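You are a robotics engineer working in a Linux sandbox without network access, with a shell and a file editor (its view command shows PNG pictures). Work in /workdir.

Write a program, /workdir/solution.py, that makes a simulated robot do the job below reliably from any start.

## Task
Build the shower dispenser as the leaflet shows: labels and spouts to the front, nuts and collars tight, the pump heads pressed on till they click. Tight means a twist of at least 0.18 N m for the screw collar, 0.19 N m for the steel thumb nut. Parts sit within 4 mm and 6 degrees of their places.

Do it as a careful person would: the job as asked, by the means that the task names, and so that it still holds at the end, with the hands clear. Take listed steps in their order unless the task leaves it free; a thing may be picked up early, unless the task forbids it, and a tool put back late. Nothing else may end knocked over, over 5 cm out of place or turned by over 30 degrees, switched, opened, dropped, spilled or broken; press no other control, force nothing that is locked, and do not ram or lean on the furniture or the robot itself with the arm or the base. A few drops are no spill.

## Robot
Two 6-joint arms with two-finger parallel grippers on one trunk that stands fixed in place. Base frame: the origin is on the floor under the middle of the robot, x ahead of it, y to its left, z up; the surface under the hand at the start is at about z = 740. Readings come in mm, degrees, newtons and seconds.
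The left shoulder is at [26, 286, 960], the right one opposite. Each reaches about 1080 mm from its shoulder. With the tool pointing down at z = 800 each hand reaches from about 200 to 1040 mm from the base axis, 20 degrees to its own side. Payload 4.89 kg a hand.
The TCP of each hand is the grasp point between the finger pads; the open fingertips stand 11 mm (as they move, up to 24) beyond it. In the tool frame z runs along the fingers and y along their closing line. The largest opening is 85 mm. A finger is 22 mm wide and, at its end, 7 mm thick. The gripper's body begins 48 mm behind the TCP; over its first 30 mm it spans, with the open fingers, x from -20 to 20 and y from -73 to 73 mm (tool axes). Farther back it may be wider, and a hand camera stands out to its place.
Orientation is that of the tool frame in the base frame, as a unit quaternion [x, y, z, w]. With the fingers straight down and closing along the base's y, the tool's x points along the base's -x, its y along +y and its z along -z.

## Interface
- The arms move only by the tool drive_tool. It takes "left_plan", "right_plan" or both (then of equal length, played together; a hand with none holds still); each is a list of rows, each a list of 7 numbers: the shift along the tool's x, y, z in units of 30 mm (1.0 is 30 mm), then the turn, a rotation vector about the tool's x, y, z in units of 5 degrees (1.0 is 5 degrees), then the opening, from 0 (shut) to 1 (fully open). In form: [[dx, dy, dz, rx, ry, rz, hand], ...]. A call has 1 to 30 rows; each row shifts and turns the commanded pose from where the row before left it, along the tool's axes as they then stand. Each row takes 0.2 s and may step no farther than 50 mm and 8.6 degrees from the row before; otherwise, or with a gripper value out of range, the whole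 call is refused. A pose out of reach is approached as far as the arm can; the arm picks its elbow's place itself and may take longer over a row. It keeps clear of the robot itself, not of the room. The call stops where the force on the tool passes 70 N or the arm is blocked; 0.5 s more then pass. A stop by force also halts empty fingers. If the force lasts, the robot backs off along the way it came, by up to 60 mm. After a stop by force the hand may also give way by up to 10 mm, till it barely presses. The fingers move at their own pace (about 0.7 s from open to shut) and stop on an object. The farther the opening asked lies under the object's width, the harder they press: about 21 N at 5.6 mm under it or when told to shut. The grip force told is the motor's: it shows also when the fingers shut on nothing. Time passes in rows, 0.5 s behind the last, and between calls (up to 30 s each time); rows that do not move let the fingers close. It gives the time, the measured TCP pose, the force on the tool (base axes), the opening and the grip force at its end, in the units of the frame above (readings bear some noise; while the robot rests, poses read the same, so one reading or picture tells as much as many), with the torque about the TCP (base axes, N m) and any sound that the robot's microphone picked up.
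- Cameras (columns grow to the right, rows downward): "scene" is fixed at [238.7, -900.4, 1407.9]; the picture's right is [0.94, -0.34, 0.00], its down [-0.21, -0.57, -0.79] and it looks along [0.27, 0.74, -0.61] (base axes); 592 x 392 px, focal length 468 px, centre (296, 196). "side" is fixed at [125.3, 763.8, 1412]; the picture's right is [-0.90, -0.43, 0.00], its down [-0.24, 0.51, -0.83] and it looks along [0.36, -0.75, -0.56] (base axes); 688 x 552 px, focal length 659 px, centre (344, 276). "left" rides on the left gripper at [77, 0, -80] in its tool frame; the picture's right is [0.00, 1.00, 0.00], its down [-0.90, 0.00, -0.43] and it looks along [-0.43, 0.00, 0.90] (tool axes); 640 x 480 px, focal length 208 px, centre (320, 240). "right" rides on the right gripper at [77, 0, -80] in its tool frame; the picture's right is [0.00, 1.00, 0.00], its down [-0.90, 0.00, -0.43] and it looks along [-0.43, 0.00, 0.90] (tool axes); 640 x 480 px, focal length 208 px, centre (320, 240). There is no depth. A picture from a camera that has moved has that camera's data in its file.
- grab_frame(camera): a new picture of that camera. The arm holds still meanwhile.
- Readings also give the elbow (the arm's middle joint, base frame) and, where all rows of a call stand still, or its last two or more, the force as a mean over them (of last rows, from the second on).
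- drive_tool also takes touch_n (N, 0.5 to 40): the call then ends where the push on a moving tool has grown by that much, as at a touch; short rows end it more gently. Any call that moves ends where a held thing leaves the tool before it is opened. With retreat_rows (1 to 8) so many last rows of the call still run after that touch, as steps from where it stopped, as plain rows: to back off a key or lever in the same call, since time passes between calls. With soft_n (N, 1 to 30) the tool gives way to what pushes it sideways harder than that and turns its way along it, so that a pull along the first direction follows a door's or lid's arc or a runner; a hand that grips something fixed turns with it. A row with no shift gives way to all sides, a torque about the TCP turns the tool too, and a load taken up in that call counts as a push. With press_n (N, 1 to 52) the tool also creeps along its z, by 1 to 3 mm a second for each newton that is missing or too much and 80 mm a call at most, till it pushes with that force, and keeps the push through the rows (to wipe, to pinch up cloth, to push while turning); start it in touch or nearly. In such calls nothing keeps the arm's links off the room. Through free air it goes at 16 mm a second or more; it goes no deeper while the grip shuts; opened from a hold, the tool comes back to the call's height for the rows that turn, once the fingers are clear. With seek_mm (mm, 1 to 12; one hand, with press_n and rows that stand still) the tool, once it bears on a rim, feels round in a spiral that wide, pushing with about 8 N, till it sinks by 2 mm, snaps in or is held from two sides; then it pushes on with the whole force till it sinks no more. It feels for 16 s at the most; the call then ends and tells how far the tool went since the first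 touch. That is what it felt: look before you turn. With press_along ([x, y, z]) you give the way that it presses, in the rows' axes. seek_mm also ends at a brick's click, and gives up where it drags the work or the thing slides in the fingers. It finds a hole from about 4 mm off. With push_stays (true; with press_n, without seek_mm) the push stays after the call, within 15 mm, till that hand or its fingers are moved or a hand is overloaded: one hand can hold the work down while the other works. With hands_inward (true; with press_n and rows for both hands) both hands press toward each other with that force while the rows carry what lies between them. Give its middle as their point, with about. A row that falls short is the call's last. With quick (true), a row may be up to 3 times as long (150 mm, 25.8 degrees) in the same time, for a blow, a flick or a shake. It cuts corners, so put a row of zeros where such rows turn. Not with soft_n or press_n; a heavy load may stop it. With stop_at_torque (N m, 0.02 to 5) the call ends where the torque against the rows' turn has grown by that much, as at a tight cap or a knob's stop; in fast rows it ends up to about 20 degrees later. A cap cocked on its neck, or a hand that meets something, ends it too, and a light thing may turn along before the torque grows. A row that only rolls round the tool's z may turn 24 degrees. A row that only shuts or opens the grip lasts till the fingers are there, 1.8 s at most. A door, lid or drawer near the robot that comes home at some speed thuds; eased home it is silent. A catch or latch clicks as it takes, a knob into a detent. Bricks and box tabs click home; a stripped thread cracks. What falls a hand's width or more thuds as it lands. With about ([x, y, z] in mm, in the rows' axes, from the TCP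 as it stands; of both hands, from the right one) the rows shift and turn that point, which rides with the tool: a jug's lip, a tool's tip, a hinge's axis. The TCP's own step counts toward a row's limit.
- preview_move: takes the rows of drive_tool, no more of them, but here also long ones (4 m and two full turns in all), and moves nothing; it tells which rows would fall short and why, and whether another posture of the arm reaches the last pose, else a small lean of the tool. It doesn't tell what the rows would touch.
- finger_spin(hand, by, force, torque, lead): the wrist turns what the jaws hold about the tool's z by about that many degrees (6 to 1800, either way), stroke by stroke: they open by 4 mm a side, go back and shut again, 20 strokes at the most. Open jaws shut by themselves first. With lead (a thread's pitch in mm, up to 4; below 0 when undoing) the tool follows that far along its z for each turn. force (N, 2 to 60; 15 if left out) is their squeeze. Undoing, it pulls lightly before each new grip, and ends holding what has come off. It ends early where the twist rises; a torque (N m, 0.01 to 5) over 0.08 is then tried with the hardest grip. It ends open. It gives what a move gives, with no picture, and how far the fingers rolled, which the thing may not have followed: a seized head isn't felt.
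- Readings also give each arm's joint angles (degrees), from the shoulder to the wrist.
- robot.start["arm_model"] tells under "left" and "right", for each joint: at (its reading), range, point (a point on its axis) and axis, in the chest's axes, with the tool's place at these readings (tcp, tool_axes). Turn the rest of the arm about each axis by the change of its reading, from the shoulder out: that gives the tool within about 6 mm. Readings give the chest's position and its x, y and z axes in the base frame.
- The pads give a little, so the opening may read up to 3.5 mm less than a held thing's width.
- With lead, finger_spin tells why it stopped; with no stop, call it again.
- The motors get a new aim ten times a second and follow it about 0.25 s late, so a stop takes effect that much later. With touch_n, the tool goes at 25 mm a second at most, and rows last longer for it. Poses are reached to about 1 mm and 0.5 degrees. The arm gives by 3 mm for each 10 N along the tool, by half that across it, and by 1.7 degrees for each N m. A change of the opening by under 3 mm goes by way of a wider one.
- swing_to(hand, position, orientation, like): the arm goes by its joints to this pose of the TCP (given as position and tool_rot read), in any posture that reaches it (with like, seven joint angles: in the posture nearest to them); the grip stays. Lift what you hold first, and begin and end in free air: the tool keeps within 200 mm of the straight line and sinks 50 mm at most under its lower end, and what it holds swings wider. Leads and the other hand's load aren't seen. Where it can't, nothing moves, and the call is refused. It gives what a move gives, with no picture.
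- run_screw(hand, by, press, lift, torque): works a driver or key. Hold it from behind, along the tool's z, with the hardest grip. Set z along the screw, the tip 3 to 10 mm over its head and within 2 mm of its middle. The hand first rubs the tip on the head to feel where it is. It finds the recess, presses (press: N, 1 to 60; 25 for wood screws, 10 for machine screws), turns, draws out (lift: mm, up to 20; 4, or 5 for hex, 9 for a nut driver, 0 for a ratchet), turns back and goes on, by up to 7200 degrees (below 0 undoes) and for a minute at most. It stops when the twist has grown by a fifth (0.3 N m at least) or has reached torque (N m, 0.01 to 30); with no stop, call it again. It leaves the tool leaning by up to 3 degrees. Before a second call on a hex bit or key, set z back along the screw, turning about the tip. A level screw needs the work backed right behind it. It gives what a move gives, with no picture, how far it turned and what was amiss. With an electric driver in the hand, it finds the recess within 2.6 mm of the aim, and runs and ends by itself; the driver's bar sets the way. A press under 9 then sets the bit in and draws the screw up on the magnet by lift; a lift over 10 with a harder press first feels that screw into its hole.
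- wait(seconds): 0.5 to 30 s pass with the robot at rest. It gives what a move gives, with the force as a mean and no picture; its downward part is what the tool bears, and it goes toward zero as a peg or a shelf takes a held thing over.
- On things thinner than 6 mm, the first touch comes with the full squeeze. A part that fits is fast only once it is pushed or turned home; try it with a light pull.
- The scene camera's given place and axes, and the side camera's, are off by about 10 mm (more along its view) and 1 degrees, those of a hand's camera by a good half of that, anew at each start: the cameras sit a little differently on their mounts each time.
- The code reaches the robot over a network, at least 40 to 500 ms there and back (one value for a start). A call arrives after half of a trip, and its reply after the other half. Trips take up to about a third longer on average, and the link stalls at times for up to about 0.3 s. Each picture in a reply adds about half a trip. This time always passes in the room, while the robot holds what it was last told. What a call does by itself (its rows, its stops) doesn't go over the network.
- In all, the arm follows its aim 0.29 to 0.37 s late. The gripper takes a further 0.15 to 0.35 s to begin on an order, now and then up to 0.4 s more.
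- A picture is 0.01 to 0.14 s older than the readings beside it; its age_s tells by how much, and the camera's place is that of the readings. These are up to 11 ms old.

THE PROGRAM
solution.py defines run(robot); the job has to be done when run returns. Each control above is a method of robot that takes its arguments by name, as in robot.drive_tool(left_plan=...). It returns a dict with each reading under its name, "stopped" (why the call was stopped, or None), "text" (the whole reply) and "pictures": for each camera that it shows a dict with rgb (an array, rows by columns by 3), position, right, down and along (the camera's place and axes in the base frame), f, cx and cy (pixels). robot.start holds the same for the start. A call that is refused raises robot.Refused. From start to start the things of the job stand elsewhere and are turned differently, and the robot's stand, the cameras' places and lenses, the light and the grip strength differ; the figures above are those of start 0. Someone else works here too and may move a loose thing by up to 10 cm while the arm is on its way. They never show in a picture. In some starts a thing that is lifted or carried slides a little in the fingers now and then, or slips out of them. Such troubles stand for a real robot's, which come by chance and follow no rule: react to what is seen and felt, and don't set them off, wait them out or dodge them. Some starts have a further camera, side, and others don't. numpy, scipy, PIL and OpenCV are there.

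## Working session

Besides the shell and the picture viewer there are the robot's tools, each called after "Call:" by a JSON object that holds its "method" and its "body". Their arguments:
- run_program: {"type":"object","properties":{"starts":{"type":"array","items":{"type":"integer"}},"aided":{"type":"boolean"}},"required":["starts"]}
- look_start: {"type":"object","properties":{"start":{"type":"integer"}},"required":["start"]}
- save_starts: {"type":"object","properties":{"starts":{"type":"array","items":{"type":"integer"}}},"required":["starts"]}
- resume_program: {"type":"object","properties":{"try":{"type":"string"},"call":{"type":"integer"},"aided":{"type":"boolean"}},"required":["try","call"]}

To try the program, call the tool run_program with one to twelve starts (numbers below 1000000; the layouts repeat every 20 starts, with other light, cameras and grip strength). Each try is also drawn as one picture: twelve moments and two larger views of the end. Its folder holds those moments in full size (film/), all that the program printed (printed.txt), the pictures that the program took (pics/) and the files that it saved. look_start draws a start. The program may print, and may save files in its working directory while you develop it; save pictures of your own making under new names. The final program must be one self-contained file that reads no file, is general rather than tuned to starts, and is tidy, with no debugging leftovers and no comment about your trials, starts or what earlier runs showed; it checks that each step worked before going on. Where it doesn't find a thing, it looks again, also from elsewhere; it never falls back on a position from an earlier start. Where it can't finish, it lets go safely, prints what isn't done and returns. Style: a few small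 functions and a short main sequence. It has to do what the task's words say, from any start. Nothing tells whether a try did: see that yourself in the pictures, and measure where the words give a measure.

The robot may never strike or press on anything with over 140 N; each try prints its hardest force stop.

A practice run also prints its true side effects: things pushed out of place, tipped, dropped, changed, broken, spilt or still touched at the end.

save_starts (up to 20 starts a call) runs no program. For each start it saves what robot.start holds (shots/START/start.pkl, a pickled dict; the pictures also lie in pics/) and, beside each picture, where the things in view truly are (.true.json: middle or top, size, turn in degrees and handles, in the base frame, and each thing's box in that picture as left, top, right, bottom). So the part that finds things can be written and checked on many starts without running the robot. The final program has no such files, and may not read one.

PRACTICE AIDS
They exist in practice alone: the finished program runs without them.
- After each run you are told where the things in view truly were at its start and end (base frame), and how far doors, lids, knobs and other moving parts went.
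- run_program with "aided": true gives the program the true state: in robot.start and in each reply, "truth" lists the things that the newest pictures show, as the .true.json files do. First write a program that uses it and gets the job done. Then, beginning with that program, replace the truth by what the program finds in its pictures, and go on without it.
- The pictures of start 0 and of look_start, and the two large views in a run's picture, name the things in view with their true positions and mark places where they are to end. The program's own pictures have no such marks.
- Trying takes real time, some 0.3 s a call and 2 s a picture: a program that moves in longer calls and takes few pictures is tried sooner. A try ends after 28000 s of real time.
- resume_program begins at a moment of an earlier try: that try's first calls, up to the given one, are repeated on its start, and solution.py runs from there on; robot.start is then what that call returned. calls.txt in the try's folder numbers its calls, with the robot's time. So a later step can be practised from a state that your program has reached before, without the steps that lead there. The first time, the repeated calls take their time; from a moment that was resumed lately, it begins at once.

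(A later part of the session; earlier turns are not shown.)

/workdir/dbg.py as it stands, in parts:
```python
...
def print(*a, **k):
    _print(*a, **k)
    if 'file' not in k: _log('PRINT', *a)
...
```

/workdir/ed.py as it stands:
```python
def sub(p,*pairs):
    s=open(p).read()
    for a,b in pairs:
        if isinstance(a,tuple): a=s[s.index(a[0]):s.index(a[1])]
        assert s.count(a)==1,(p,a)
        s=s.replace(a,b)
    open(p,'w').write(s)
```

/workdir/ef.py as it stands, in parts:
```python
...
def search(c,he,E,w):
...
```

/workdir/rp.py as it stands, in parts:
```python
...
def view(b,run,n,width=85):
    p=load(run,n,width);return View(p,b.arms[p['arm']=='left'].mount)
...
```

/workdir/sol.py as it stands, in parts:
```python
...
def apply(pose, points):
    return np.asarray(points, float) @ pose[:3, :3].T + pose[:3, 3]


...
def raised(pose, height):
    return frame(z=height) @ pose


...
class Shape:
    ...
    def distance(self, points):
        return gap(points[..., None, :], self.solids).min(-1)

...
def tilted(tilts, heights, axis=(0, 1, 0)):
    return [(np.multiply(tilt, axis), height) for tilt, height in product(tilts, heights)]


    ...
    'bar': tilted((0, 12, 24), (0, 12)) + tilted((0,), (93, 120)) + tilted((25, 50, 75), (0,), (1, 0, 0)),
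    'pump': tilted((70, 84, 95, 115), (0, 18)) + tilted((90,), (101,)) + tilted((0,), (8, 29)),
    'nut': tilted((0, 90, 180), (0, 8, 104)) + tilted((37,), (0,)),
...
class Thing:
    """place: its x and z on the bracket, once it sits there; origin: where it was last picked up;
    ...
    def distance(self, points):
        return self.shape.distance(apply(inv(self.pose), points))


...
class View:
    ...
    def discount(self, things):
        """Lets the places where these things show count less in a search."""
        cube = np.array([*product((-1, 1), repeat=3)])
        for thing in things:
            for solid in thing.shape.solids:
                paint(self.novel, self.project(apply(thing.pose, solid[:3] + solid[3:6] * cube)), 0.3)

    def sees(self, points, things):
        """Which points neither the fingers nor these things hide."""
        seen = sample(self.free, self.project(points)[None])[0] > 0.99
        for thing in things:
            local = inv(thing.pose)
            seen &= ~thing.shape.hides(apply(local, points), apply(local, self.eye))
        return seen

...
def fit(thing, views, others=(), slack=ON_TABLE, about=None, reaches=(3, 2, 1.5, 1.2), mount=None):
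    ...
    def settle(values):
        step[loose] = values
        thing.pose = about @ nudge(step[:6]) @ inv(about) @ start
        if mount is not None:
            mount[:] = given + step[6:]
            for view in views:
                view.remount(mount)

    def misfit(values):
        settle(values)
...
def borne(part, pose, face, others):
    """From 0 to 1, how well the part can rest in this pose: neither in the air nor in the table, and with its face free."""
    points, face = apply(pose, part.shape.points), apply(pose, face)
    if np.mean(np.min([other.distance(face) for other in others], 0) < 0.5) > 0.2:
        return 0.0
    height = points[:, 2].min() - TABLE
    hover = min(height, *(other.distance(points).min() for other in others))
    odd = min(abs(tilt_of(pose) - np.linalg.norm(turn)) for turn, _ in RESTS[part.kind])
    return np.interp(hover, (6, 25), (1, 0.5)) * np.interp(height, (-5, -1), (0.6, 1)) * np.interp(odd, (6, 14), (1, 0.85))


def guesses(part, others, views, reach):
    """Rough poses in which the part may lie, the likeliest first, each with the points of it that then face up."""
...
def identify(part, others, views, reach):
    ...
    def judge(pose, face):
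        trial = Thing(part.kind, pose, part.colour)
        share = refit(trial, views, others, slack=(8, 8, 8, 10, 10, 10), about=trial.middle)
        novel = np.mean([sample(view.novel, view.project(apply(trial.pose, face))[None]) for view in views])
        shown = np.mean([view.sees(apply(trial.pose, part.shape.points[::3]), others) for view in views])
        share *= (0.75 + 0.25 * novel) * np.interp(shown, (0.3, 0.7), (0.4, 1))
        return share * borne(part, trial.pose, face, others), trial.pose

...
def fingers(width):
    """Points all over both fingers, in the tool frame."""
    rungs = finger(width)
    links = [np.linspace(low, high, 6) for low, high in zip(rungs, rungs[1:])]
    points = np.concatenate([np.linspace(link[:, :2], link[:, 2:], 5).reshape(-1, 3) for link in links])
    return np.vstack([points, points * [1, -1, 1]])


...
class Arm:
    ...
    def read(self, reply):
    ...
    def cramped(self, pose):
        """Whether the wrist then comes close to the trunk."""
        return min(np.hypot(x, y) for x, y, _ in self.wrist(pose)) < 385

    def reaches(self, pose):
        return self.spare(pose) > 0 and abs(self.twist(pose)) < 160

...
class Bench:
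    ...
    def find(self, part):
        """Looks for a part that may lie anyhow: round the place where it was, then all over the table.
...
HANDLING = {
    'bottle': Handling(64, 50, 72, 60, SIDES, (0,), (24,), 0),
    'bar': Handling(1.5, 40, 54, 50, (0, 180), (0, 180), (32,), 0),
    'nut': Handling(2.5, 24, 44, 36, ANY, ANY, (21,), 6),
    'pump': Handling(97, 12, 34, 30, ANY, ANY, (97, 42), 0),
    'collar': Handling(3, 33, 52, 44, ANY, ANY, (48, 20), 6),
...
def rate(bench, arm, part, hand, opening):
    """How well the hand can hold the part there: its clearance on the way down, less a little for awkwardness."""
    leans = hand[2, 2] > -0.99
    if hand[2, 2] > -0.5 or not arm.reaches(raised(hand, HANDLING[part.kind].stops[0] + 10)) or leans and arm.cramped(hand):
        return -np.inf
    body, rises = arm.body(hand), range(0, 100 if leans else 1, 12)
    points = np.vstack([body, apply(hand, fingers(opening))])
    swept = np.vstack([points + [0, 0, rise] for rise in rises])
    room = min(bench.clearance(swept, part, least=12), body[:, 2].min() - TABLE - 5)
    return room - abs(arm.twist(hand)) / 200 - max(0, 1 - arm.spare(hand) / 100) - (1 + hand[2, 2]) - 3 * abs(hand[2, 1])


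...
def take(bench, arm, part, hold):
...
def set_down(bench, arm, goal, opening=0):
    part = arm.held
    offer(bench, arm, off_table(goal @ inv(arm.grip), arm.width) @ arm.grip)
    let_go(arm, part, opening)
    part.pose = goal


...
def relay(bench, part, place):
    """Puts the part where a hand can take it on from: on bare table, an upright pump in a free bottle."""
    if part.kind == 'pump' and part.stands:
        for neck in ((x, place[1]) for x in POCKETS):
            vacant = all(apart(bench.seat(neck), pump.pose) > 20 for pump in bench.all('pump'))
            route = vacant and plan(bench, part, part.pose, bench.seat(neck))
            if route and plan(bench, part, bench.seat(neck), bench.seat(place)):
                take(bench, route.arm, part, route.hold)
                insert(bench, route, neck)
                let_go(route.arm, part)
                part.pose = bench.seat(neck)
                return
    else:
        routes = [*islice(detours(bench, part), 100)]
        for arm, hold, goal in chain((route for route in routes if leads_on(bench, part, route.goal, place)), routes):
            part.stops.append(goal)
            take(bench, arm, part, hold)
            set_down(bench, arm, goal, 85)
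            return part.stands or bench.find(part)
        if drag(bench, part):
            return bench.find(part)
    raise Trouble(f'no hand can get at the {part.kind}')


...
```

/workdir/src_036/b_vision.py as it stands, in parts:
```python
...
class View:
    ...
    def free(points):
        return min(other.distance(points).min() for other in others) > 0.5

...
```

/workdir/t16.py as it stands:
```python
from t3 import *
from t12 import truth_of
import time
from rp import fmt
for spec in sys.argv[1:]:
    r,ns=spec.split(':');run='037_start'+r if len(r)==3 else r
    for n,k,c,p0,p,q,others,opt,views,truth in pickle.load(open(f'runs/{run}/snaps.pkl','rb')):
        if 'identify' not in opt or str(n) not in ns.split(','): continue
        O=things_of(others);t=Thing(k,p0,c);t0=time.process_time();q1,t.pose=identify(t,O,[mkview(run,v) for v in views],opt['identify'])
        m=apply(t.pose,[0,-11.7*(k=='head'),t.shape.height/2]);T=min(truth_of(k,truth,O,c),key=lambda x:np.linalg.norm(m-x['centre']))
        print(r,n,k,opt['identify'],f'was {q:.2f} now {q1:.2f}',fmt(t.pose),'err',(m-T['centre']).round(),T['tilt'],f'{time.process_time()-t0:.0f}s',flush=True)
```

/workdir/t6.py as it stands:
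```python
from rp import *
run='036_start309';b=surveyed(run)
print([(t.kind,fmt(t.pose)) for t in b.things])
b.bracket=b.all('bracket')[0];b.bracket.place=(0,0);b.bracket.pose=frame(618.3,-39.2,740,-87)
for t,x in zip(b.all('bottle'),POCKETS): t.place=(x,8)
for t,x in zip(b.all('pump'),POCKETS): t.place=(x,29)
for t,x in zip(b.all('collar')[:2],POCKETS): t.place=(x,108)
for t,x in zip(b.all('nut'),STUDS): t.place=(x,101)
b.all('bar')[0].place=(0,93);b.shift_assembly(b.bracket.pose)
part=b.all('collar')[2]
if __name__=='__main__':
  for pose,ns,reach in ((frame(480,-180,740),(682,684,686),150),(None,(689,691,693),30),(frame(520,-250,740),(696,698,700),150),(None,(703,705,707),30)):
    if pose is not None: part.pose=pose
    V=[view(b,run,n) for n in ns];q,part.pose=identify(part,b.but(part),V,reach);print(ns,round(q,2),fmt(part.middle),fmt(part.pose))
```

```bash
cd /workdir; export OMP_NUM_THREADS=1 OPENBLAS_NUM_THREADS=1
grep -h "identify\|DROP" runs/039_start443/log.txt runs/039_start455/log.txt runs/039_start444/log.txt | cut -c1-170 | head -70; cat t24.py; cat t9.py
```

```text
[174 #104] DROP bottle (655.8,66.5,885.1 y-105.7 t0.0)
[181 #110] identify bottle 150 q 0.66 (672.5,114.4,739.8 y-21.3 t0.2)  err[-0.5, -0.3, 0.0] Tyaw -111.0 Ttilt 0
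[206 #116] identify bottle 30 q 0.66 (673.1,114.4,740.0 y-21.0 t0.3)  err[-0.2, -0.6, 0.3] Tyaw -111.0 Ttilt 0
[295 #172] DROP bottle (499.2,351.6,885.2 y-32.8 t0.0)
[304 #178] identify bottle 150 q 0.86 (494.6,354.3,765.4 y-40.8 t90.8)  err[-0.9, -0.5, -0.4] Tyaw 139.0 Ttilt 90
[331 #184] identify bottle 30 q 0.83 (494.4,354.1,764.4 y-40.8 t90.3)  err[-1.0, -0.6, -0.9] Tyaw 139.0 Ttilt 90
[479 #291] DROP nut (617.2,86.4,915.8 y-112.1 t0.7)
[491 #299] identify nut 150 q 0.61 (573.3,135.7,756.6 y24.0 t88.7)  err[-3.3, -0.5, 4.8] Tyaw -66.0 Ttilt 90
[521 #305] identify nut 30 q 0.64 (589.5,141.8,750.9 y-155.3 t88.9)  err[0.1, -0.1, -1.0] Tyaw -66.0 Ttilt 90
[556 #315] identify nut 150 q 0.65 (588.7,141.9,752.1 y-158.6 t90.3)  err[-0.8, 0.4, 0.1] Tyaw -66.0 Ttilt 90
[587 #324] identify nut 30 q 0.61 (589.2,142.1,751.0 y-156.6 t89.0)  err[-0.3, 0.3, -0.9] Tyaw -66.0 Ttilt 90
[655 #356] identify nut 150 q 0.45 (447.0,-24.0,754.1 y-19.8 t78.7)  err[-5.4, 3.9, 3.4] Tyaw 165.0 Ttilt 90
[683 #362] identify nut 30 q 0.54 (456.8,-36.7,752.7 y77.9 t85.3)  err[-0.7, 0.1, 1.3] Tyaw 165.0 Ttilt 90
[712 #368] identify nut 150 q 0.68 (457.0,-37.1,751.5 y77.2 t89.3)  err[-0.4, -0.3, -0.4] Tyaw 165.0 Ttilt 90
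[734 #374] identify nut 30 q 0.57 (456.6,-36.4,752.5 y75.8 t82.4)  err[-0.8, 0.3, 1.4] Tyaw 165.0 Ttilt 90
[1319 #571] DROP pump (645.7,-331.8,884.4 y-75.3 t0.5)
[1329 #577] identify pump 150 q 0.35 (825.0,-215.0,764.8 y-113.5 t73.2)  err[152.6, 79.8, -65.7] Tyaw -32.0 Ttilt 83
[1356 #585] identify pump 30 q 0.29 (782.2,-317.7,762.2 y68.8 t74.1)  err[153.9, 84.9, -69.2] Tyaw -32.0 Ttilt 83
[1383 #593] identify pump 150 q 0.20 (331.4,-307.1,787.3 y1.1 t113.0)  err[-261.7, 42.1, -84.4] Tyaw -32.0 Ttilt 83
[1413 #600] identify pump 150 q 0.27 (804.3,-263.9,767.0 y75.9 t74.5)  err[169.2, 140.9, -64.7] Tyaw -32.0 Ttilt 83
[1437 #607] identify pump 30 q 0.33 (835.3,-183.2,763.7 y-112.7 t73.1)  err[164.5, 110.9, -66.7] Tyaw -32.0 Ttilt 83
[1463 #615] identify pump 150 q 0.21 (717.8,-357.1,838.0 y161.6 t79.3)  err[10.5, 3.9, 1.2] Tyaw -32.0 Ttilt 83
[1489 #622] identify pump 150 q 0.18 (761.4,-340.3,776.1 y-15.7 t104.6)  err[169.1, -7.7, -87.2] Tyaw -32.0 Ttilt 83
[1515 #629] identify pump 150 q 0.16 (412.9,-195.2,741.7 y90.4 t81.8)  err[-205.4, -91.1, -79.6] Tyaw -58.0 Ttilt 0
[1542 #636] identify pump 150 q 0.22 (934.9,-155.6,857.9 y147.2 t92.0)  err[265.9, -78.7, 25.9] Tyaw -58.0 Ttilt 0
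[1569 #645] identify pump 150 q 0.20 (355.5,89.2,754.1 y3.4 t89.1)  err[-190.9, 60.8, -75.0] Tyaw -54.0 Ttilt 0
[1594 #652] identify pump 150 q 0.24 (680.0,161.3,761.0 y133.4 t95.0)  err[31.1, 172.9, -74.3] Tyaw -54.0 Ttilt 0
[1618 #659] identify pump 150 q 0.16 (581.1,611.2,745.4 y-0.2 t6.7)  err[-20.0, 575.3, -24.3] Tyaw -54.0 Ttilt 0
[1645 #666] identify pump 150 q 0.16 (634.3,570.0,776.7 y86.2 t103.0)  err[31.2, 597.0, -67.0] Tyaw -54.0 Ttilt 0
[986 #400] DROP pump (602.3,-117.9,899.1 y-74.7 t0.0)
[997 #406] identify pump 150 q 0.26 (702.0,93.6,754.1 y-74.5 t85.5)  err[137.4, 0.3, -71.2] Tyaw -56.0 Ttilt 0
[1030 #415] identify pump 30 q 0.28 (747.2,-45.5,740.3 y98.7 t69.1)  err[157.4, -24.4, -68.1] Tyaw -56.0 Ttilt 0
[1061 #425] identify pump 150 q 0.18 (659.3,-162.2,851.1 y165.7 t88.8)  err[2.5, 19.8, -8.7] Tyaw -133.0 Ttilt 81
[1089 #432] identify pump 150 q 0.28 (324.1,-151.3,761.4 y-41.1 t90.4)  err[-228.2, -24.2, -100.0] Tyaw -133.0 Ttilt 81
[1117 #439] identify pump 30 q 0.17 (330.6,-136.0,750.5 y-48.6 t81.4)  err[-227.6, -13.9, -101.5] Tyaw -133.0 Ttilt 81
[1148 #448] identify pump 150 q 0.35 (775.5,-150.2,757.1 y91.0 t66.4)  err[176.4, 72.5, -79.6] Tyaw -133.0 Ttilt 81
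[1177 #456] identify pump 30 q 0.38 (773.2,-157.3,758.3 y89.6 t68.5)  err[175.7, 66.2, -80.5] Tyaw -133.0 Ttilt 81
[1204 #463] identify pump 150 q 0.41 (793.8,-156.2,761.9 y-70.6 t72.5)  err[214.9, -43.8, -80.8] Tyaw -133.0 Ttilt 81
[1231 #470] identify pump 30 q 0.31 (821.8,-265.0,758.1 y95.7 t68.6)  err[213.7, -42.4, -80.8] Tyaw -133.0 Ttilt 81
[1261 #479] identify pump 150 q 0.20 (572.7,48.1,853.5 y101.7 t92.4)  err[-20.6, 72.4, 21.0] Tyaw -56.0 Ttilt 0
[1292 #488] identify pump 150 q 0.23 (352.0,-328.4,817.7 y-35.9 t119.9)  err[-205.2, -0.3, -21.5] Tyaw -90.0 Ttilt 0
[1326 #497] identify pump 150 q 0.16 (770.5,37.7,852.3 y94.6 t90.4)  err[184.7, 63.2, 21.8] Tyaw -56.0 Ttilt 0
[1355 #506] identify pump 150 q 0.21 (699.6,-340.8,763.5 y-143.4 t88.7)  err[52.0, -17.0, -44.1] Tyaw -90.0 Ttilt 0
[1386 #515] identify pump 150 q 0.16 (505.1,338.5,768.7 y85.1 t97.1)  err[-70.7, 363.6, -68.8] Tyaw -56.0 Ttilt 0
[1417 #522] identify pump 150 q 0.11 (641.5,626.6,680.0 y89.9 t47.7)  err[60.6, 636.5, -109.1] Tyaw -56.0 Ttilt 0
[1499 #546] identify pump 150 q 0.30 (802.5,-160.7,746.7 y-9.4 t2.2)  err[203.3, 4.4, -53.7] Tyaw -133.0 Ttilt 81
[1524 #552] identify pump 30 q 0.33 (811.9,-218.8,765.8 y105.8 t68.4)  err[198.4, 2.4, -72.8] Tyaw -133.0 Ttilt 81
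[1551 #560] identify pump 150 q 0.34 (776.1,-150.6,758.3 y91.3 t67.3)  err[176.6, 72.4, -79.3] Tyaw -133.0 Ttilt 81
[1578 #566] identify pump 30 q 0.34 (773.5,-157.0,758.5 y89.8 t68.5)  err[175.7, 66.5, -80.2] Tyaw -133.0 Ttilt 81
[1605 #574] identify pump 150 q 0.39 (794.4,-157.1,759.8 y-71.4 t70.1)  err[214.9, -44.1, -80.6] Tyaw -133.0 Ttilt 81
[1633 #581] identify pump 30 q 0.29 (835.6,-204.6,768.2 y-1.0 t1.1)  err[237.6, -36.5, -32.1] Tyaw -133.0 Ttilt 81
[1658 #588] identify pump 150 q 0.21 (662.6,-157.2,853.7 y171.9 t90.2)  err[4.5, 18.4, -7.5] Tyaw -133.0 Ttilt 81
[1684 #595] identify pump 150 q 0.28 (325.8,-148.8,755.6 y-43.1 t87.7)  err[-227.8, -23.1, -102.9] Tyaw -133.0 Ttilt 81
[1710 #602] identify pump 30 q 0.19 (308.5,-180.6,784.5 y-24.8 t99.0)  err[-235.2, -39.0, -86.1] Tyaw -133.0 Ttilt 81
[1742 #612] identify pump 150 q 0.17 (809.5,137.8,860.3 y-162.1 t87.0)  err[170.8, 84.1, 33.5] Tyaw -56.0 Ttilt 0
[1772 #621] identify pump 150 q 0.20 (685.1,-325.8,755.8 y-132.9 t87.0)  err[45.0, -10.3, -50.1] Tyaw -90.0 Ttilt 0
[1805 #630] identify pump 150 q 0.20 (578.0,102.6,767.6 y90.2 t3.9)  err[-6.8, 66.0, -1.9] Tyaw -56.0 Ttilt 0
[1836 #639] identify pump 150 q 0.25 (325.2,-418.3,751.9 y18.7 t79.4)  err[-217.4, -38.9, -46.0] Tyaw -90.0 Ttilt 0
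[1863 #648] identify pump 150 q 0.11 (713.4,629.6,676.5 y89.1 t48.1)  err[132.5, 639.8, -113.0] Tyaw -56.0 Ttilt 0
[1890 #655] identify pump 150 q 0.15 (436.6,419.1,754.0 y2.1 t85.7)  err[-83.9, 386.3, -71.5] Tyaw -56.0 Ttilt 0
[1949 #678] identify pump 150 q 0.34 (819.0,-261.5,759.0 y101.8 t68.9)  err[209.6, -39.0, -80.2] Tyaw -133.0 Ttilt 81
[1975 #684] identify pump 30 q 0.32 (822.3,-266.1,758.8 y100.6 t70.3)  err[213.4, -43.0, -81.8] Tyaw -133.0 Ttilt 81
[2003 #693] identify pump 150 q 0.35 (776.4,-150.0,758.0 y91.4 t66.9)  err[176.8, 72.8, -79.1] Tyaw -133.0 Ttilt 81
[2033 #701] identify pump 30 q 0.35 (775.3,-155.4,756.0 y91.2 t66.5)  err[176.3, 67.3, -80.8] Tyaw -133.0 Ttilt 81
[2061 #709] identify pump 150 q 0.41 (794.7,-156.1,765.5 y-71.0 t74.3)  err[215.4, -44.5, -79.1] Tyaw -133.0 Ttilt 81
[2089 #716] identify pump 30 q 0.33 (792.3,-157.3,760.1 y-70.0 t70.9)  err[213.9, -44.2, -81.0] Tyaw -133.0 Ttilt 81
[2115 #723] identify pump 150 q 0.23 (676.0,-180.1,850.5 y146.5 t88.2)  err[27.4, 20.4, -8.5] Tyaw -133.0 Ttilt 81
[2146 #730] identify pump 150 q 0.29 (324.6,-151.0,766.2 y-41.2 t92.6)  err[-227.9, -24.0, -97.6] Tyaw -133.0 Ttilt 81
[2174 #737] identify pump 30 q 0.18 (329.8,-136.9,749.1 y-47.6 t81.0)  err[-228.0, -14.4, -102.4] Tyaw -133.0 Ttilt 81
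[2206 #747] identify pump 150 q 0.16 (809.5,133.5,854.1 y-164.2 t85.2)  err[170.3, 81.9, 29.2] Tyaw -56.0 Ttilt 0
from t3 import *
import sol,time
from rp import fmt
class R: start={f'{a}_{k}':v for a in('left','right') for k,v in(('position',[500,0,1000]),('tool_rot',[0,1,0,0]),('gripper_width',85))}|{'text':''}
runs={}
for f in sorted(glob.glob('runs/03[2-7]*/snaps.pkl')): runs[int(f.split('start')[1].split('/')[0])%20]=f.split('/')[1]
for lay in eval(sys.argv[1]):
    run=runs[lay];S=pickle.load(open(f'runs/{run}/snaps.pkl','rb'))
    s=[s for s in S if s[1]=='leaflet'][-1];have=bool(glob.glob(f'runs/{run}/pics/*.png'))
    V=[mkview(run,v) for v in {v[0]:v for x in S if x[0]<=s[0] for v in x[8]}.values()] if have else []
    C=candidates(Thing('leaflet',raised(MIDDLE,TABLE),'paper'),[],V,EXTENT,45,1) if have else [Thing('leaflet',s[4]@frame(0,-2))]
    if not C: print(lay,run,'NO LEAFLET');continue
    q=fit(Thing('leaflet',C[0].pose),V[:8],reaches=(1.2,))
    s2=[x for x in S if x[1]=='bottle' and x[0]>s[0] and len(x[6])>15][0]
    b=Bench(R);b.things=things_of(s2[6])+[Thing('bottle',s2[4],s2[2])];b.bracket=b.all('bracket')[0];b.bracket.place=(0,0)
    L=b.all('leaflet')[0];d=(inv(L.pose)@C[0].pose)[:2,3].round(1);L.pose=C[0].pose
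    out=[]
    def step(part,place):
        seat=b.seat(place);r=None
        for side in (SIDES if part.kind=='bottle' else (0,)):
            p=part.pose@frame(yaw=side);r=plan(b,part,p,seat)
            if r:
                put=rate(b,r.arm,part,seat@r.goal@r.hold.pose,HANDLING[part.kind].loose)
                lf=min(L.distance(r.arm.body(h)).min() for h in (seat@r.goal@r.hold.pose,p@r.hold.pose))
                if lf<15: out.append(f'{part.kind}:L{lf:.0f}')
            elif part.kind!='bottle': out.append(f'{part.kind}:NONE')
        part.place,part.pose=place,seat
    for c,x in zip(('orange','cream','green'),POCKETS): step(b.pick('bottle',c),(x,8))
    step(b.pick('bar'),(0,93))
    for x in STUDS: step(b.pick('nut'),(x,101))
    rack=b.all('rack')[0]
    for kind,z in (('pump',29),('collar',108),('head',141)):
        for x in sorted(POCKETS,key=lambda x:-apart(b.seat((x,z)),rack.pose)): step(b.pick(kind),(x,z))
    gapL=L.distance(apply(b.bracket.pose,b.bracket.shape.points)).min()
    print(lay,run,f'q {q:.2f}',d,f'gap {gapL:.0f}',out,flush=True)
from t6 import *
for pose,ns,reach in ((frame(480,-180,740),(682,684,686),150),(frame(480,-190,740),(689,691,693),30),(frame(520,-250,740),(696,698,700),150),(frame(480,-190,740),(703,705,707),30),(frame(520,0,740),(710,712,714),200),(frame(480,-190,740),(682,684,696),30)):
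    part.pose=pose
    V=[view(b,run,n) for n in ns];q,part.pose=identify(part,b.but(part),V,reach);print(ns,round(q,2),fmt(part.middle),fmt(part.pose))
```

```bash
cd /workdir; export OMP_NUM_THREADS=1 OPENBLAS_NUM_THREADS=1
python - <<'E'
from ed import sub
sub('src/a_shapes.py',("tilted((90,), (101,)) + tilted((0,), (8, 29))","tilted((84,), (101, 110)) + tilted((0,), (8, 29))"))
sub('src/b_vision.py',
("""    \"\"\"From 0 to 1, how well the part can rest in this pose: neither in the air nor in the table, and with its face free.\"\"\"
    points, face = apply(pose, part.shape.points), apply(pose, face)
    if np.mean(np.min([other.distance(face) for other in others], 0) < 0.5) > 0.2:
        return 0.0
""","""    \"\"\"From 0 to 1, how well the part can rest in this pose: not in the air, the table or another's place, and with its face free.\"\"\"
    points, face, middle = apply(pose, part.shape.points), apply(pose, face), Thing(part.kind, pose).middle
    taken = any(np.linalg.norm((other.middle - middle)[:3, 3]) < 10 for other in others if other.kind == part.kind)
    if taken or np.mean(np.min([other.distance(face) for other in others], 0) < 0.5) > 0.2:
        return 0.0
"""),
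("view.sees(apply(trial.pose, part.shape.points[::3]), others)","view.sees(apply(trial.pose, face), others)"))
sub('src/e_handling.py',
("""    leans = hand[2, 2] > -0.99
    if hand[2, 2] > -0.5 or not arm.reaches(raised(hand, HANDLING[part.kind].stops[0] + 10)) or leans and arm.cramped(hand):
        return -np.inf
    body, rises = arm.body(hand), range(0, 100 if leans else 1, 12)
    points = np.vstack([body, apply(hand, fingers(opening))])
    swept = np.vstack([points + [0, 0, rise] for rise in rises])
""","""    leans = hand[2, 2] > -0.99
    if hand[2, 2] > -0.5 or not arm.reaches(raised(hand, HANDLING[part.kind].stops[0] + 10)) or leans and arm.cramped(hand):
        return -np.inf
    body = arm.body(hand)
    points = np.vstack([body, apply(hand, fingers(opening))])
    swept = np.vstack([points + [0, 0, rise] for rise in range(0, 105, 8)])
"""),
("""            part.stops.append(goal)
            take(bench, arm, part, hold)
            set_down(bench, arm, goal, 85)
            return part.stands or bench.find(part)
""","""            stood = part.stands
            part.stops.append(goal)
            take(bench, arm, part, hold)
            set_down(bench, arm, goal, 85)
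            return stood and part.stands or bench.find(part)
"""))
E
cat src/[a-z]_*.py > sol.py
(timeout 500 python t16.py 039_start443:577,615 039_start455:406,425,588 039_start445:1039,1045 038_start426:201,220 > o1.txt 2>&1 &
timeout 500 python t16.py 417:781 410:365 419:647 413:236 411:181 $(python - <<'E'
import re
print('039_start444:'+','.join(re.findall(r'#(\d+)\] identify pump',open('/workdir/runs/039_start444/log.txt').read())[:3]))
E
) > o2.txt 2>&1; wait); cat o1.txt o2.txt
```

```text
039_start443 577 pump 150 was 0.35 now 0.51 (647.9,-408.0,841.5 y89.6 t84.0) err [-1.  0. -0.] 83 11s
039_start443 615 pump 150 was 0.21 now 0.41 (647.6,-409.0,842.2 y90.4 t82.8) err [-2. -1.  2.] 83 15s
039_start455 406 pump 150 was 0.26 now 0.55 (588.1,-226.7,851.8 y80.3 t81.4) err [ 0. -0. -0.] 81 10s
039_start455 425 pump 150 was 0.18 now 0.27 (635.6,-140.1,747.5 y-0.0 t1.3) err [ 38.  26. -53.] 81 11s
039_start455 588 pump 150 was 0.21 now 0.28 (612.5,-48.8,842.0 y-87.0 t86.3) err [ 18.  58. -15.] 81 12s
039_start445 1039 head 150 was 0.45 now 0.39 (654.8,16.3,778.0 y-12.3 t90.7) err [-195.   23.   25.] 90 12s
039_start445 1045 head 30 was 0.58 now 0.38 (637.8,241.2,851.7 y1.0 t96.4) err [-190.  246.  102.] 90 8s
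038_start426 201 bar 150 was 0.47 now 0.71 (622.9,-9.9,740.9 y86.2 t2.5) err [-0.  0.  1.] 0 22s
038_start426 220 bar 150 was 0.57 now 0.79 (622.9,-10.0,740.5 y86.2 t1.1) err [-0.  0.  1.] 0 22s
417 781 head 150 was 0.61 now 0.60 (663.1,180.4,860.6 y69.1 t176.1) err [ 0. -0.  0.] 180 12s
410 365 nut 30 was 0.72 now 0.68 (704.1,133.5,754.4 y89.7 t172.4) err [-0.  0.  1.] 180 7s
419 647 head 30 was 0.82 now 0.56 (638.3,-6.9,841.8 y-99.4 t3.3) err [-0.  0.  1.] 0 12s
413 236 bar 30 was 0.26 now 0.75 (477.6,-40.3,756.4 y-83.4 t51.7) err [1. 0. 1.] 52 17s
411 181 bar 30 was 0.77 now 0.77 (709.4,25.1,740.0 y93.0 t1.5) err [ 0.  0. -0.] 0 16s
039_start444 333 pump 150 was 0.38 now 0.46 (629.2,-223.9,769.1 y0.8 t0.4) err [-0. -1. -0.] 0 11s
039_start444 339 pump 30 was 0.30 now 0.35 (628.2,-220.2,769.5 y90.7 t1.2) err [-1.  2.  0.] 0 10s
039_start444 347 pump 150 was 0.30 now 0.55 (632.3,-222.8,769.0 y90.5 t2.3) err [ 1.  0. -0.] 0 10s
```

```bash
cd /workdir; export OMP_NUM_THREADS=1 OPENBLAS_NUM_THREADS=1
python - <<'E'
from ed import sub
sub('src/b_vision.py',
("shown = np.mean([view.sees(apply(trial.pose, face), others) for view in views])",
 "shown = max(np.mean([view.sees(apply(trial.pose, points), others) for view in views]) for points in (face, body))"),
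("""    for view in views:
        view.discount(others)
    rough = guesses(part, others, views, reach)
""","""    for view in views:
        view.discount(others)
    body, rough = part.shape.points[::3], guesses(part, others, views, reach)
"""))
E
cat src/[a-z]_*.py > sol.py
(timeout 500 python t16.py 419:647 039_start445:1039,1045 039_start444:333,339 039_start455:406 039_start443:577 > o1.txt 2>&1 &
 (time timeout 500 python t24.py "range(0,20,4)") > o2.txt 2>&1; wait); cat o1.txt o2.txt
```

```text
419 647 head 30 was 0.82 now 0.56 (638.3,-6.9,841.8 y-99.4 t3.3) err [-0.  0.  1.] 0 13s
039_start445 1039 head 150 was 0.45 now 0.39 (654.8,16.3,778.0 y-12.3 t90.7) err [-195.   23.   25.] 90 12s
039_start445 1045 head 30 was 0.58 now 0.38 (637.8,241.2,851.7 y1.0 t96.4) err [-190.  246.  102.] 90 8s
039_start444 333 pump 150 was 0.38 now 0.46 (629.2,-223.9,769.1 y0.8 t0.4) err [-0. -1. -0.] 0 11s
039_start444 339 pump 30 was 0.30 now 0.35 (628.2,-220.2,769.5 y90.7 t1.2) err [-1.  2.  0.] 0 10s
039_start455 406 pump 150 was 0.26 now 0.55 (588.1,-226.7,851.8 y80.3 t81.4) err [ 0. -0. -0.] 81 12s
039_start443 577 pump 150 was 0.35 now 0.51 (647.9,-408.0,841.5 y89.6 t84.0) err [-1.  0. -0.] 83 12s
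0 035_start220 q 0.93 [-0.  -1.4] gap 124 ['bottle:L13', 'bottle:L13']
4 035_start224 q 0.97 [ 2.7 -1.3] gap 34 []
8 035_start228 q 0.96 [ 5.5 -1.7] gap 57 []
12 037_start412 q 1.00 [ 1.7 -3.2] gap 62 []
16 037_start416 q 0.83 [-9.7 -2.8] gap 64 []

real	2m27.107s
user	2m25.824s
sys	0m0.270s
```

```bash
cd /workdir; export OMP_NUM_THREADS=1 OPENBLAS_NUM_THREADS=1
python - <<'E'
from ed import sub
sub('src/b_vision.py',
("shown = max(np.mean([view.sees(apply(trial.pose, points), others) for view in views]) for points in (face, body))",
 "shown = np.mean([view.sees(apply(trial.pose, face), others) for view in views])"),
("body, rough = part.shape.points[::3], guesses(part, others, views, reach)","rough = guesses(part, others, views, reach)"))
E
cat src/[a-z]_*.py > sol.py
awk '/DROP head/{f=1} f' runs/039_start440/log.txt | grep -v "spot_assembly" | cut -c1-190 | head -150
```

```text
[2579 #1182] DROP head (440.1,134.3,867.1 y-89.2 t0.4)
[2579 #1182] PRINT Trouble: the head was let fall.
[2579 #1182] recover 
[2582 #1184] find head
[2592 #1190] identify head 150 q 0.86 (520.2,142.7,759.9 y100.3 t179.8)  err[0.7, -0.2, 0.2] Tyaw -80.0 Ttilt 180
[2617 #1196] identify head 30 q 0.86 (519.6,142.6,760.0 y100.3 t179.7)  err[0.1, -0.3, 0.3] Tyaw -80.0 Ttilt 180
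[2632 #1198] spot head r12 True sc 0.05 q 0.9 (519.8,142.6,760.0 y100.4 t179.7) err[0.3, -0.3, 0.3] Tyaw -80.0 Ttilt 180
[2632 #1198] spot head r12 True sc 0.67 q 0.92 (487.0,180.4,740.0 y-108.9 t0.0) err[-0.0, 0.1, -0.4] Tyaw -110.0 Ttilt 0
[2632 #1198] relay 
[2632 #1198] grasp left (-8.7,-15.1,-16.7 y60.0 t54.0) w24 hand (533.2,153.9,776.7 y40.4 t125.8) twist 27
[2641 #1200] spot head r12 True sc 0.67 q 0.82 (520.6,142.2,760.0 y101.8 t179.7) err[1.0, -0.4, 0.3] Tyaw -80.0 Ttilt 180
[2644 #1202]     l  {'touch_n': 8} [533.0, 153.2, 777.1] F [0.1, -0.1, -0.2] w 36.4 
[2646 #1204] PRINT Trouble: the fingers have missed the head.
[2646 #1204] recover 
[2651 #1206] find head
[2664 #1212] identify head 150 q 0.81 (517.0,138.7,760.4 y87.6 t179.9)  err[-0.3, 0.2, 0.7] Tyaw -92.0 Ttilt 180
[2686 #1218] identify head 30 q 0.84 (517.3,138.6,760.6 y87.6 t179.3)  err[-0.1, 0.2, 0.8] Tyaw -92.0 Ttilt 180
[2700 #1220] spot head r12 True sc 0.07 q 0.86 (517.0,138.5,760.6 y87.4 t179.3) err[-0.4, 0.0, 0.8] Tyaw -92.0 Ttilt 180
[2700 #1220] spot head r12 True sc 0.67 q 0.89 (486.9,180.1,740.0 y-108.9 t0.0) err[-0.2, -0.1, -0.4] Tyaw -110.0 Ttilt 0
[2700 #1220] relay 
[2700 #1220] grasp left (-17.5,0.0,-16.7 y-0.0 t54.0) w24 hand (518.0,155.8,777.4 y87.4 t126.5) twist 73
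[2710 #1222] spot head r12 True sc 0.67 q 0.88 (517.0,139.5,760.6 y87.6 t179.3) err[-0.3, 1.1, 0.8] Tyaw -92.0 Ttilt 180
[2712 #1224]     l  {'touch_n': 8} [519.4, 156.3, 778.8] F [0.1, -0.2, 0.2] w 36.5 
[2716 #1227] PRINT Trouble: the fingers have missed the head.
[2716 #1227] recover 
[2720 #1229] find head
[2735 #1236] identify head 150 q 0.88 (516.1,133.8,760.4 y86.8 t179.3)  err[-0.3, 0.2, 0.6] Tyaw -93.0 Ttilt 180
[2758 #1242] identify head 30 q 0.86 (516.2,133.9,760.3 y87.2 t179.4)  err[-0.1, 0.3, 0.6] Tyaw -93.0 Ttilt 180
[2772 #1244] spot head r12 True sc 0.06 q 0.85 (516.2,134.1,760.3 y86.8 t179.4) err[-0.1, 0.4, 0.6] Tyaw -93.0 Ttilt 180
[2772 #1244] spot head r12 True sc 0.69 q 0.9 (487.0,180.4,740.0 y-109.2 t0.0) err[-0.1, 0.2, -0.4] Tyaw -110.0 Ttilt 0
[2772 #1244] relay 
[2772 #1244] grasp left (-8.7,-15.1,-14.7 y60.0 t54.0) w24 hand (531.8,142.1,774.8 y26.8 t125.6) twist 19
[2781 #1246] spot head r12 True sc 0.69 q 0.79 (517.0,133.8,760.3 y88.1 t179.4) err[0.6, 0.3, 0.6] Tyaw -93.0 Ttilt 180
[2784 #1248]     l  {'touch_n': 8} [532.5, 142.6, 775.9] F [-0.7, -0.6, 0.0] w 35.9 
[2788 #1252]     l  {'touch_n': 20} [532.4, 142.3, 786.2] F [-0.9, -0.4, 0.2] w 23.2 
[2789 #1253] set_down (463.7,260.4,752.1 y90.0 t90.0) hand (463.8,244.8,769.8 y89.9 t144.4) twist 117
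[2796 #1257] regard head slid 0.0 sc 0 q 0.79 w 23.2 in hand [-23.9, 0.1, 39.0] lean x-46.6 y0.1 turn 60.1 (463.7,261.7,790.9 y89.8 t89.9) err[0.6, -0.7, 0.0] Tyaw 2.0 Ttilt 89
[2803 #1265] regard head slid 0.0 sc 0 q 0.88 w 23.2 in hand [-23.9, 0.1, 38.9] lean x-46.6 y0.1 turn 60.1 (463.8,260.1,765.6 y89.8 t89.9) err[0.7, -1.3, 0.7] Tyaw 2.0 Ttilt 89
[2805 #1266]     l  {'touch_n': 5} [462.9, 244.4, 770.7] F [0.6, 1.0, 0.6] w 23.2 stopped in row 4 (left hand): TOUCH
[2805 #1266] offer head rests 0.9 off 0.9
[2808 #1268] find head
[2822 #1274] identify head 150 q 0.76 (477.2,261.7,752.2 y83.3 t90.2)  err[-0.3, -0.0, 0.0] Tyaw 173.0 Ttilt 90
[2847 #1280] identify head 30 q 0.79 (477.1,261.8,752.3 y83.0 t89.6)  err[-0.4, -0.0, -0.3] Tyaw 173.0 Ttilt 90
[2861 #1282] spot head r12 True sc 0.07 q 0.85 (477.3,261.8,752.3 y82.3 t89.6) err[-0.1, -0.2, -0.3] Tyaw 173.0 Ttilt 90
[2861 #1282] spot head r12 True sc 0.63 q 0.92 (486.7,180.0,740.0 y-110.4 t0.0) err[-0.3, 0.1, -0.4] Tyaw -110.0 Ttilt 0
[2861 #1282] relay 
[2861 #1282] grasp left (-19.0,0.4,10.7 y180.0 t126.0) w24 hand (482.7,271.7,770.9 y-97.7 t142.3) twist -114
[2870 #1284] spot head r12 True sc 0.63 q 0.81 (477.4,261.8,752.3 y84.5 t89.6) err[-0.3, 0.4, -0.3] Tyaw 173.0 Ttilt 90
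[2873 #1286]     l  {'touch_n': 8} [483.3, 271.8, 772.3] F [-0.1, -1.6, 1.7] w 36.5 
[2878 #1291]     l  {'touch_n': 20} [481.5, 272.3, 780.1] F [-0.4, -0.1, -1.1] w 25.3 
[2879 #1292] set_down (613.7,150.0,740.0 y-150.0 t0.0) hand (629.3,158.8,750.6 y30.4 t126.2) twist 21
[2886 #1296] regard head slid 0.2 sc 0 q 0.54 w 25.3 in hand [23.5, 0.3, 5.2] lean x46.2 y0.1 turn -179.6 (613.1,150.4,792.5 y-149.6 t0.0) err[0.2, 0.5, -1.9] Tyaw -149.0 Ttilt 3
[2889 #1299] regard head slid 1.6 sc 0 q 0.56 w 25.3 in hand [23.5, 0.3, 7.2] lean x46.2 y0.1 turn -179.6 (612.1,149.2,765.9 y-150.1 t0.0) err[-1.7, -0.7, -3.4] Tyaw -150.0 Ttilt 3
[2891 #1302] regard head slid 0.1 sc 0 q 0.55 w 25.3 in hand [23.5, 0.3, 7.3] lean x46.2 y0.1 turn -179.6 (613.1,149.7,767.6 y-150.1 t0.0) err[-1.8, -0.1, -3.8] Tyaw -150.0 Ttilt 3
[2893 #1303]     l  {'touch_n': 5} [631.6, 160.1, 763.4] F [-0.2, 0.2, -0.4] w 25.3 
[2893 #1303] offer head rests -1.7 off 0.8
[2899 #1307] spot head r12 True sc 0.21 q 0.67 (595.7,153.8,740.0 y-139.5 t0.0) err[-0.9, 0.7, -0.4] Tyaw -64.0 Ttilt 90
[2899 #1307] spot head r12 True sc 0.62 q 0.75 (485.8,180.4,740.0 y-110.2 t0.0) err[-1.2, 0.4, -0.4] Tyaw -110.0 Ttilt 0
[2899 #1307] grasp left (0.0,0.0,26.6 y105.0 t180.0) w24 hand (595.7,153.8,766.6 y-34.5 t180.0) twist -21
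[2901 #1309] spot head r12 True sc 0.37 q 0.38 (595.8,149.2,740.0 y-136.9 t0.0) err[-1.2, -4.3, -0.4] Tyaw -64.0 Ttilt 90
[2904 #1311]     l  {'touch_n': 8} [595.9, 149.3, 767.5] F [-0.7, -0.1, -0.2] w 43.9 
[2907 #1313] PRINT Trouble: the fingers have missed the head.
[2907 #1313] recover 
[2911 #1315] find head
[2921 #1321] identify head 150 q 0.75 (601.1,154.5,751.7 y-150.7 t89.2)  err[0.1, -0.3, -1.1] Tyaw -64.0 Ttilt 90
[2944 #1327] identify head 30 q 0.77 (600.9,154.4,752.8 y-152.2 t89.5)  err[0.1, -0.1, -0.1] Tyaw -64.0 Ttilt 90
[2960 #1329] spot head r12 True sc 0.05 q 0.73 (601.0,154.4,752.8 y-151.3 t89.5) err[0.1, -0.3, -0.1] Tyaw -64.0 Ttilt 90
[2960 #1329] spot head r12 True sc 0.6 q 0.81 (485.3,180.2,740.0 y-110.5 t0.0) err[-1.6, 0.3, -0.4] Tyaw -110.0 Ttilt 0
[2960 #1329] relay 
[2960 #1329] grasp right (-18.8,0.0,9.6 y100.2 t90.0) w19.3 hand (590.4,153.9,771.1 y118.5 t165.7) twist 76
[2972 #1334] spot head r12 True sc 0.6 q 0.85 (601.1,154.3,752.8 y-151.4 t89.5) err[0.2, -0.3, -0.1] Tyaw -64.0 Ttilt 90
[2977 #1337]     r  {'touch_n': 8} [590.8, 154.9, 772.3] F [-0.2, -0.1, -0.4] w 31.8 
[2982 #1342]     r  {'touch_n': 20} [590.7, 154.0, 781.1] F [0.0, 0.4, -0.2] w 20.1 
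[2983 #1343] set_down (698.9,51.6,752.1 y60.0 t90.0) hand (703.4,59.6,771.1 y-29.9 t179.3) twist -57
[2990 #1347] regard head slid 0.0 sc 0 q 0.42 w 20.1 in hand [-0.1, 17.5, 18.4] lean x-0.1 y57.3 turn -58.0 (698.8,52.2,790.6 y59.7 t90.1) err[-0.3, 0.6, 0.5] Tyaw -15.0 Ttilt 90
[2996 #1355] regard head slid 0.0 sc 0 q 0.51 w 20.1 in hand [-0.1, 17.5, 18.8] lean x-0.1 y57.3 turn -58.0 (699.2,51.8,766.4 y60.3 t90.1) err[0.1, 0.4, 0.5] Tyaw -18.0 Ttilt 90
[2998 #1356]     r  {'touch_n': 5} [704.3, 59.6, 771.7] F [0.0, -0.5, 0.7] w 20.1 stopped in row 5 (right hand): TOUCH
[2998 #1356] offer head rests 0.7 off 0.8
[3000 #1357] Traceback (most recent call last):
  File "solution.py", line 1582, in run
    try: _run(_Robot(robot))
         ~~~~^^^^^^^^^^^^^^^
  File "solution.py", line 1493, in run
    build(bench)
    ~~~~~^^^^^^^
  File "solution.py", line 1485, in build
    install(bench, bench.pick(kind), (x, z))
    ~~~~~~~^^^^^^^^^^^^^^^^^^^^^^^^^^^^^^^^^
  File "solution.py", line 1609, in install
    _install(bench, part, place)
    ~~~~~~~~^^^^^^^^^^^^^^^^^^^^
  File "solution.py", line 1534, in g
    r = f(*a, **k)
  File "solution.py", line 1435, in install
    arm = bring(bench, part, place)
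  File "solution.py", line 1316, in bring
    relay(bench, part, place)
    ~~~~~^^^^^^^^^^^^^^^^^^^^
  File "solution.py", line 1534, in g
    r = f(*a, **k)
  File "solution.py", line 1295, in relay
    set_down(bench, arm, goal, 85)
    ~~~~~~~~^^^^^^^^^^^^^^^^^^^^^^
  File "solution.py", line 1534, in g
    r = f(*a, **k)
  File "solution.py", line 1202, in set_down
    let_go(arm, part, opening)
    ~~~~~~^^^^^^^^^^^^^^^^^^^^
  File "solution.py", line 1170, in let_go
    arm.move(raised(arm.pose, overlap(part, arm.pose) + 25), step=15)
    ~~~~~~~~^^^^^^^^^^^^^^^^^^^^^^^^^^^^^^^^^^^^^^^^^^^^^^^^^^^^^^^^^
  File "solution.py", line 703, in move
    reply = self.drive([inv(a) @ b for a, b in zip(poses, poses[1:])], **options)
  File "solution.py", line 1590, in _dropping
    if _S['t'] > CAP: raise RuntimeError('time cap of the test')
                      ^^^^^^^^^^^^^^^^^^^^^^^^^^^^^^^^^^^^^^^^^^
RuntimeError: time cap of the test

[3000 #1357] cpu 566.703102804
```

```bash
cd /workdir; for f in x1.py x2.py x4.py; do echo "--- $f"; cat $f; done; grep -h "w47.5" runs/03[7-9]*/log.txt | cut -c1-150 | head
```

```text
--- x1.py

def build(bench):
    bench.survey()
    bracket = bench.pick('bracket')
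    for kind in ('bar', 'nut', 'pump', 'collar', 'head', 'bottle'):
        for part in bench.all(kind):
            try:
                _log('=====', kind, _fmt(part.pose))
                route = plan(bench, part, part.pose, part.pose)
                if not route: _log('no route'); continue
                arm = route[0]; arm.opening = HANDLING[kind].wide + 10
                inspect(bench, arm, part)
                arm, turn, _ = plan(bench, part, part.pose, part.pose)
                home = part.pose; t0 = _S['t']
                take(bench, arm, part, turn); _log('lifted')
                regard(bench, arm, arm.look())
                bench.go(arm, bench.vantage(arm, bracket.pose, 950, 80, yaw_of(bracket.pose) + np.array([90, -90]))); _log('carried')
                view = arm.look(); regard(bench, arm, view); bench.spot(bracket, [view])
                arm.read(bench.robot.wait(seconds=4)); regard(bench, arm, arm.look())
                bench.go(arm, raised(hand_on(kind, home, turn), HANDLING[kind].stops[0] + 20)); _log('back')
                regard(bench, arm, arm.look())
                spin = frame(yaw=0 if kind in ('bottle', 'bar', 'head') else turn - yaw_of(inv(arm.grip)))
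                arm.settle(raised(home @ spin, 100 if kind == 'pump' else 15) @ inv(arm.grip), 0.6)
                arm.lower(part.pose[2, 3] - home[2, 3] + 3, 4); _log('down', part.pose[2, 3] - home[2, 3])
                let_go(bench, arm, part); part.pose = upright(part.pose, home[2, 3])
            except Trouble as e:
                print(kind, e, _S['t'])
                for arm in bench.arms:
                    if arm.held:
                        where = arm.pose; arm.held = None; arm.opening = 85.0; bench.things.remove(part)
                        for yaw in (0, 90, -90):
                            bench.go(arm, bench.vantage(arm, where, 1000, 0, [yaw])); arm.look()
                            _log('DROPPED', [t for t in _S['truth'] if t['tilt'] > 3])
                    arm.move(bench.climb(arm, arm.pose, 1000)[0])
--- x2.py

# ======== experiment: drop parts on purpose and photograph them
def circle(bench, arm, pose, z=900):
    views = []
    for turn in (0, 110, -110):
        bench.go(arm, bench.vantage(arm, pose, z, 0, arm.heading(pose) + turn + np.array([0, 15, -15])))
        views.append(arm.look())
    return views
def build(bench):
    bench.survey()
    _, rack, bench.bracket, *bottles = (bench.pick(kind, colour) for kind, colour, *_ in STOCK[:6])
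    bench.bracket.place = (0, 0)
    make_room(bench, bench.pick('bar'))
    rng = np.random.default_rng(int(abs(bench.arms[0].mount[0]) * 1e4)); D = []
    def vw(views): return [(v.n, v.tool, v.width, v.mount_, v.given) for v in views]
    def kind_of(n): return [k for k in ('bracket','bottle','bar','nut','collar','head','pump','leaflet','') if k in n][0]
    def state(): return [(o.kind, o.pose, o.colour, o.place) for o in bench.things]
    order = rng.permutation(3)
    for kind, k in (('bottle', 0), ('pump', 0), ('collar', 0), ('head', 0), ('nut', 0), ('bottle', 1), ('collar', 1), ('head', 1)):
        try:
            part = bottles[order[k]] if kind == 'bottle' else bench.pick(kind)
            place = (POCKETS[order[k]], {'bottle': 8, 'pump': 29, 'collar': 108, 'head': 141, 'nut': 101}[kind])
            arm = bench.nearest_arm(part.pose); arm.opening = 85
            inspect(bench, arm, part)
            route = plan(bench, part, part.pose, bench.seat(place), SIDES)
            if not route: continue
            arm = route.arm
            before = bench.robot.grab_frame(camera='scene')['truth']
            take(bench, arm, part, route.hold)
            goal = raised(bench.seat(place) @ route.spin @ route.hold, HANDLING[kind].stops[0] + 25)
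            f = rng.uniform(0.1, 0.95); z = max(goal[2, 3], TABLE + 150 + (arm.pose[2, 3] - part.pose[2, 3]))
            mid = frame(*(arm.pose[:2, 3] * (1 - f) + goal[:2, 3] * f), z, yaw_of(arm.pose)) @ DOWN
            lean = rng.choice([0, 15, 35, 50]) if kind == 'bottle' else rng.choice([0, 45, 60, 75]) * (kind != 'pump')
            bench.go(arm, mid)
            if lean: arm.move(mid @ nudge([0, 0, 0, 0, lean, 0]))
            arm.held = None; arm.opening = HANDLING[kind].wide
            arm.move(frame(*rng.uniform(-30, 30, 2)) @ arm.pose); arm.set_opening(85)
            bench.things.remove(part)
            views = circle(bench, arm, part.pose)
            after = bench.robot.grab_frame(camera='scene')['truth']
            moved = [t for t in after if kind_of(t['name']) == kind and all(np.linalg.norm(np.subtract(t['centre'], b['centre'])) > 4 for b in before if b['name'] == t['name'])]
            _log('DROP', kind, lean, _fmt(part.pose), moved)
            rec = dict(kind=kind, colour=part.colour, drop=part.pose, views=vw(views), things=state(), truth=moved, all=after)
            if moved and moved[0]['centre'][2] > 700:
                at = frame(*moved[0]['centre']); arm = bench.nearest_arm(at); arm.opening = 85
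                rec['near'] = vw(circle(bench, arm, at)); rec['all2'] = _S['truth']
            D.append(rec); _pk.dump(D, open('drops.pkl', 'wb'))
        except Trouble as t:
            print(t); recover(bench, part)
    D.append(dict(kind='all', views=vw(next(bench.overviews())), things=state(), all=bench.robot.grab_frame(camera='scene')['truth']))
    _pk.dump(D, open('drops.pkl', 'wb'))
--- x4.py

# ======== experiment: turn one head askew before the spouts are checked
_point = point_spout; _Y = []
def point_spout(bench, head):
    if not _Y:
        _Y.append(1); rng = np.random.default_rng(int(abs(bench.arms[0].mount[0]) * 1e4))
        h = bench.all('head')[rng.integers(3)]; a = rng.choice([-1, 1]) * rng.choice([7, 12, 25, 50, 75, 120])
        h.pose = bench.seat(h.place); goal = h.pose @ frame(yaw=a); route = plan(bench, h, h.pose, goal)
        if route:
            _log('ASKEW', h.place, a); grasp(bench, route.arm, h, route.hold)
            route.arm.move(frame(*h.pose[:3, 3], yaw_of(goal)) @ inv(route.arm.grip), stop_at_torque=0.2); let_go(route.arm, h)
        h.pose = bench.seat(h.place)
    return _point(bench, head)
```

```bash
cd /workdir; python - <<'E'
import glob,re
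# every righting of a lying head: what became of it
for f in sorted(glob.glob('runs/0[23]*/log.txt')):
    L=open(f).read().split('\n')
    for i,l in enumerate(L):
        if 'set_down' in l and ' t0.0) hand' in l:
            g=[x for x in L[:i] if '] grasp ' in x][-1]
            r=[x for x in L[i:i+14] if 'regard' in x]
            if not r or 'head' not in r[0] or 't180.0) w' in g: continue
            nxt=next((x for x in L[i:] if 'spot head' in x or 'identify head' in x),'')
            print(f.split('/')[1], re.search(r'grasp \w+ (\(.*?\) w[\d.]+)',g).group(1), '->', nxt[-24:])
E
```

```text
030_start205 (-19.2,0.4,10.7 y180.0 t126.0) w24 -> -0.4] Tyaw -71.0 Ttilt 0
031_start211 (17.5,0.0,8.7 y0.0 t126.0) w24 -> -0.4] Tyaw -73.0 Ttilt 0
031_start212 (20.7,1.0,10.7 y-0.0 t126.0) w24 ->  -0.4] Tyaw 27.0 Ttilt 0
032_start200 (18.5,0.2,10.7 y0.0 t126.0) w24 ->  -0.4] Tyaw 18.0 Ttilt 0
032_start225 (-3.3,-5.8,26.8 y60.0 t162.0) w24 -> -0.4] Tyaw -94.0 Ttilt 0
037_start412 (-17.5,0.0,8.7 y180.0 t126.0) w24 -> -0.4] Tyaw 127.0 Ttilt 0
039_start440 (-19.0,0.4,10.7 y180.0 t126.0) w24 -> 0.4] Tyaw -64.0 Ttilt 90
039_start445 (19.7,0.6,10.7 y-0.0 t126.0) w24 ->  -0.4] Tyaw 53.0 Ttilt 0
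039_start445 (17.5,0.0,8.7 y-0.0 t126.0) w24 -> 0.4] Tyaw 150.0 Ttilt 89
039_start446 (19.2,0.4,10.7 y0.0 t126.0) w24 -> -0.4] Tyaw -95.0 Ttilt 0
```

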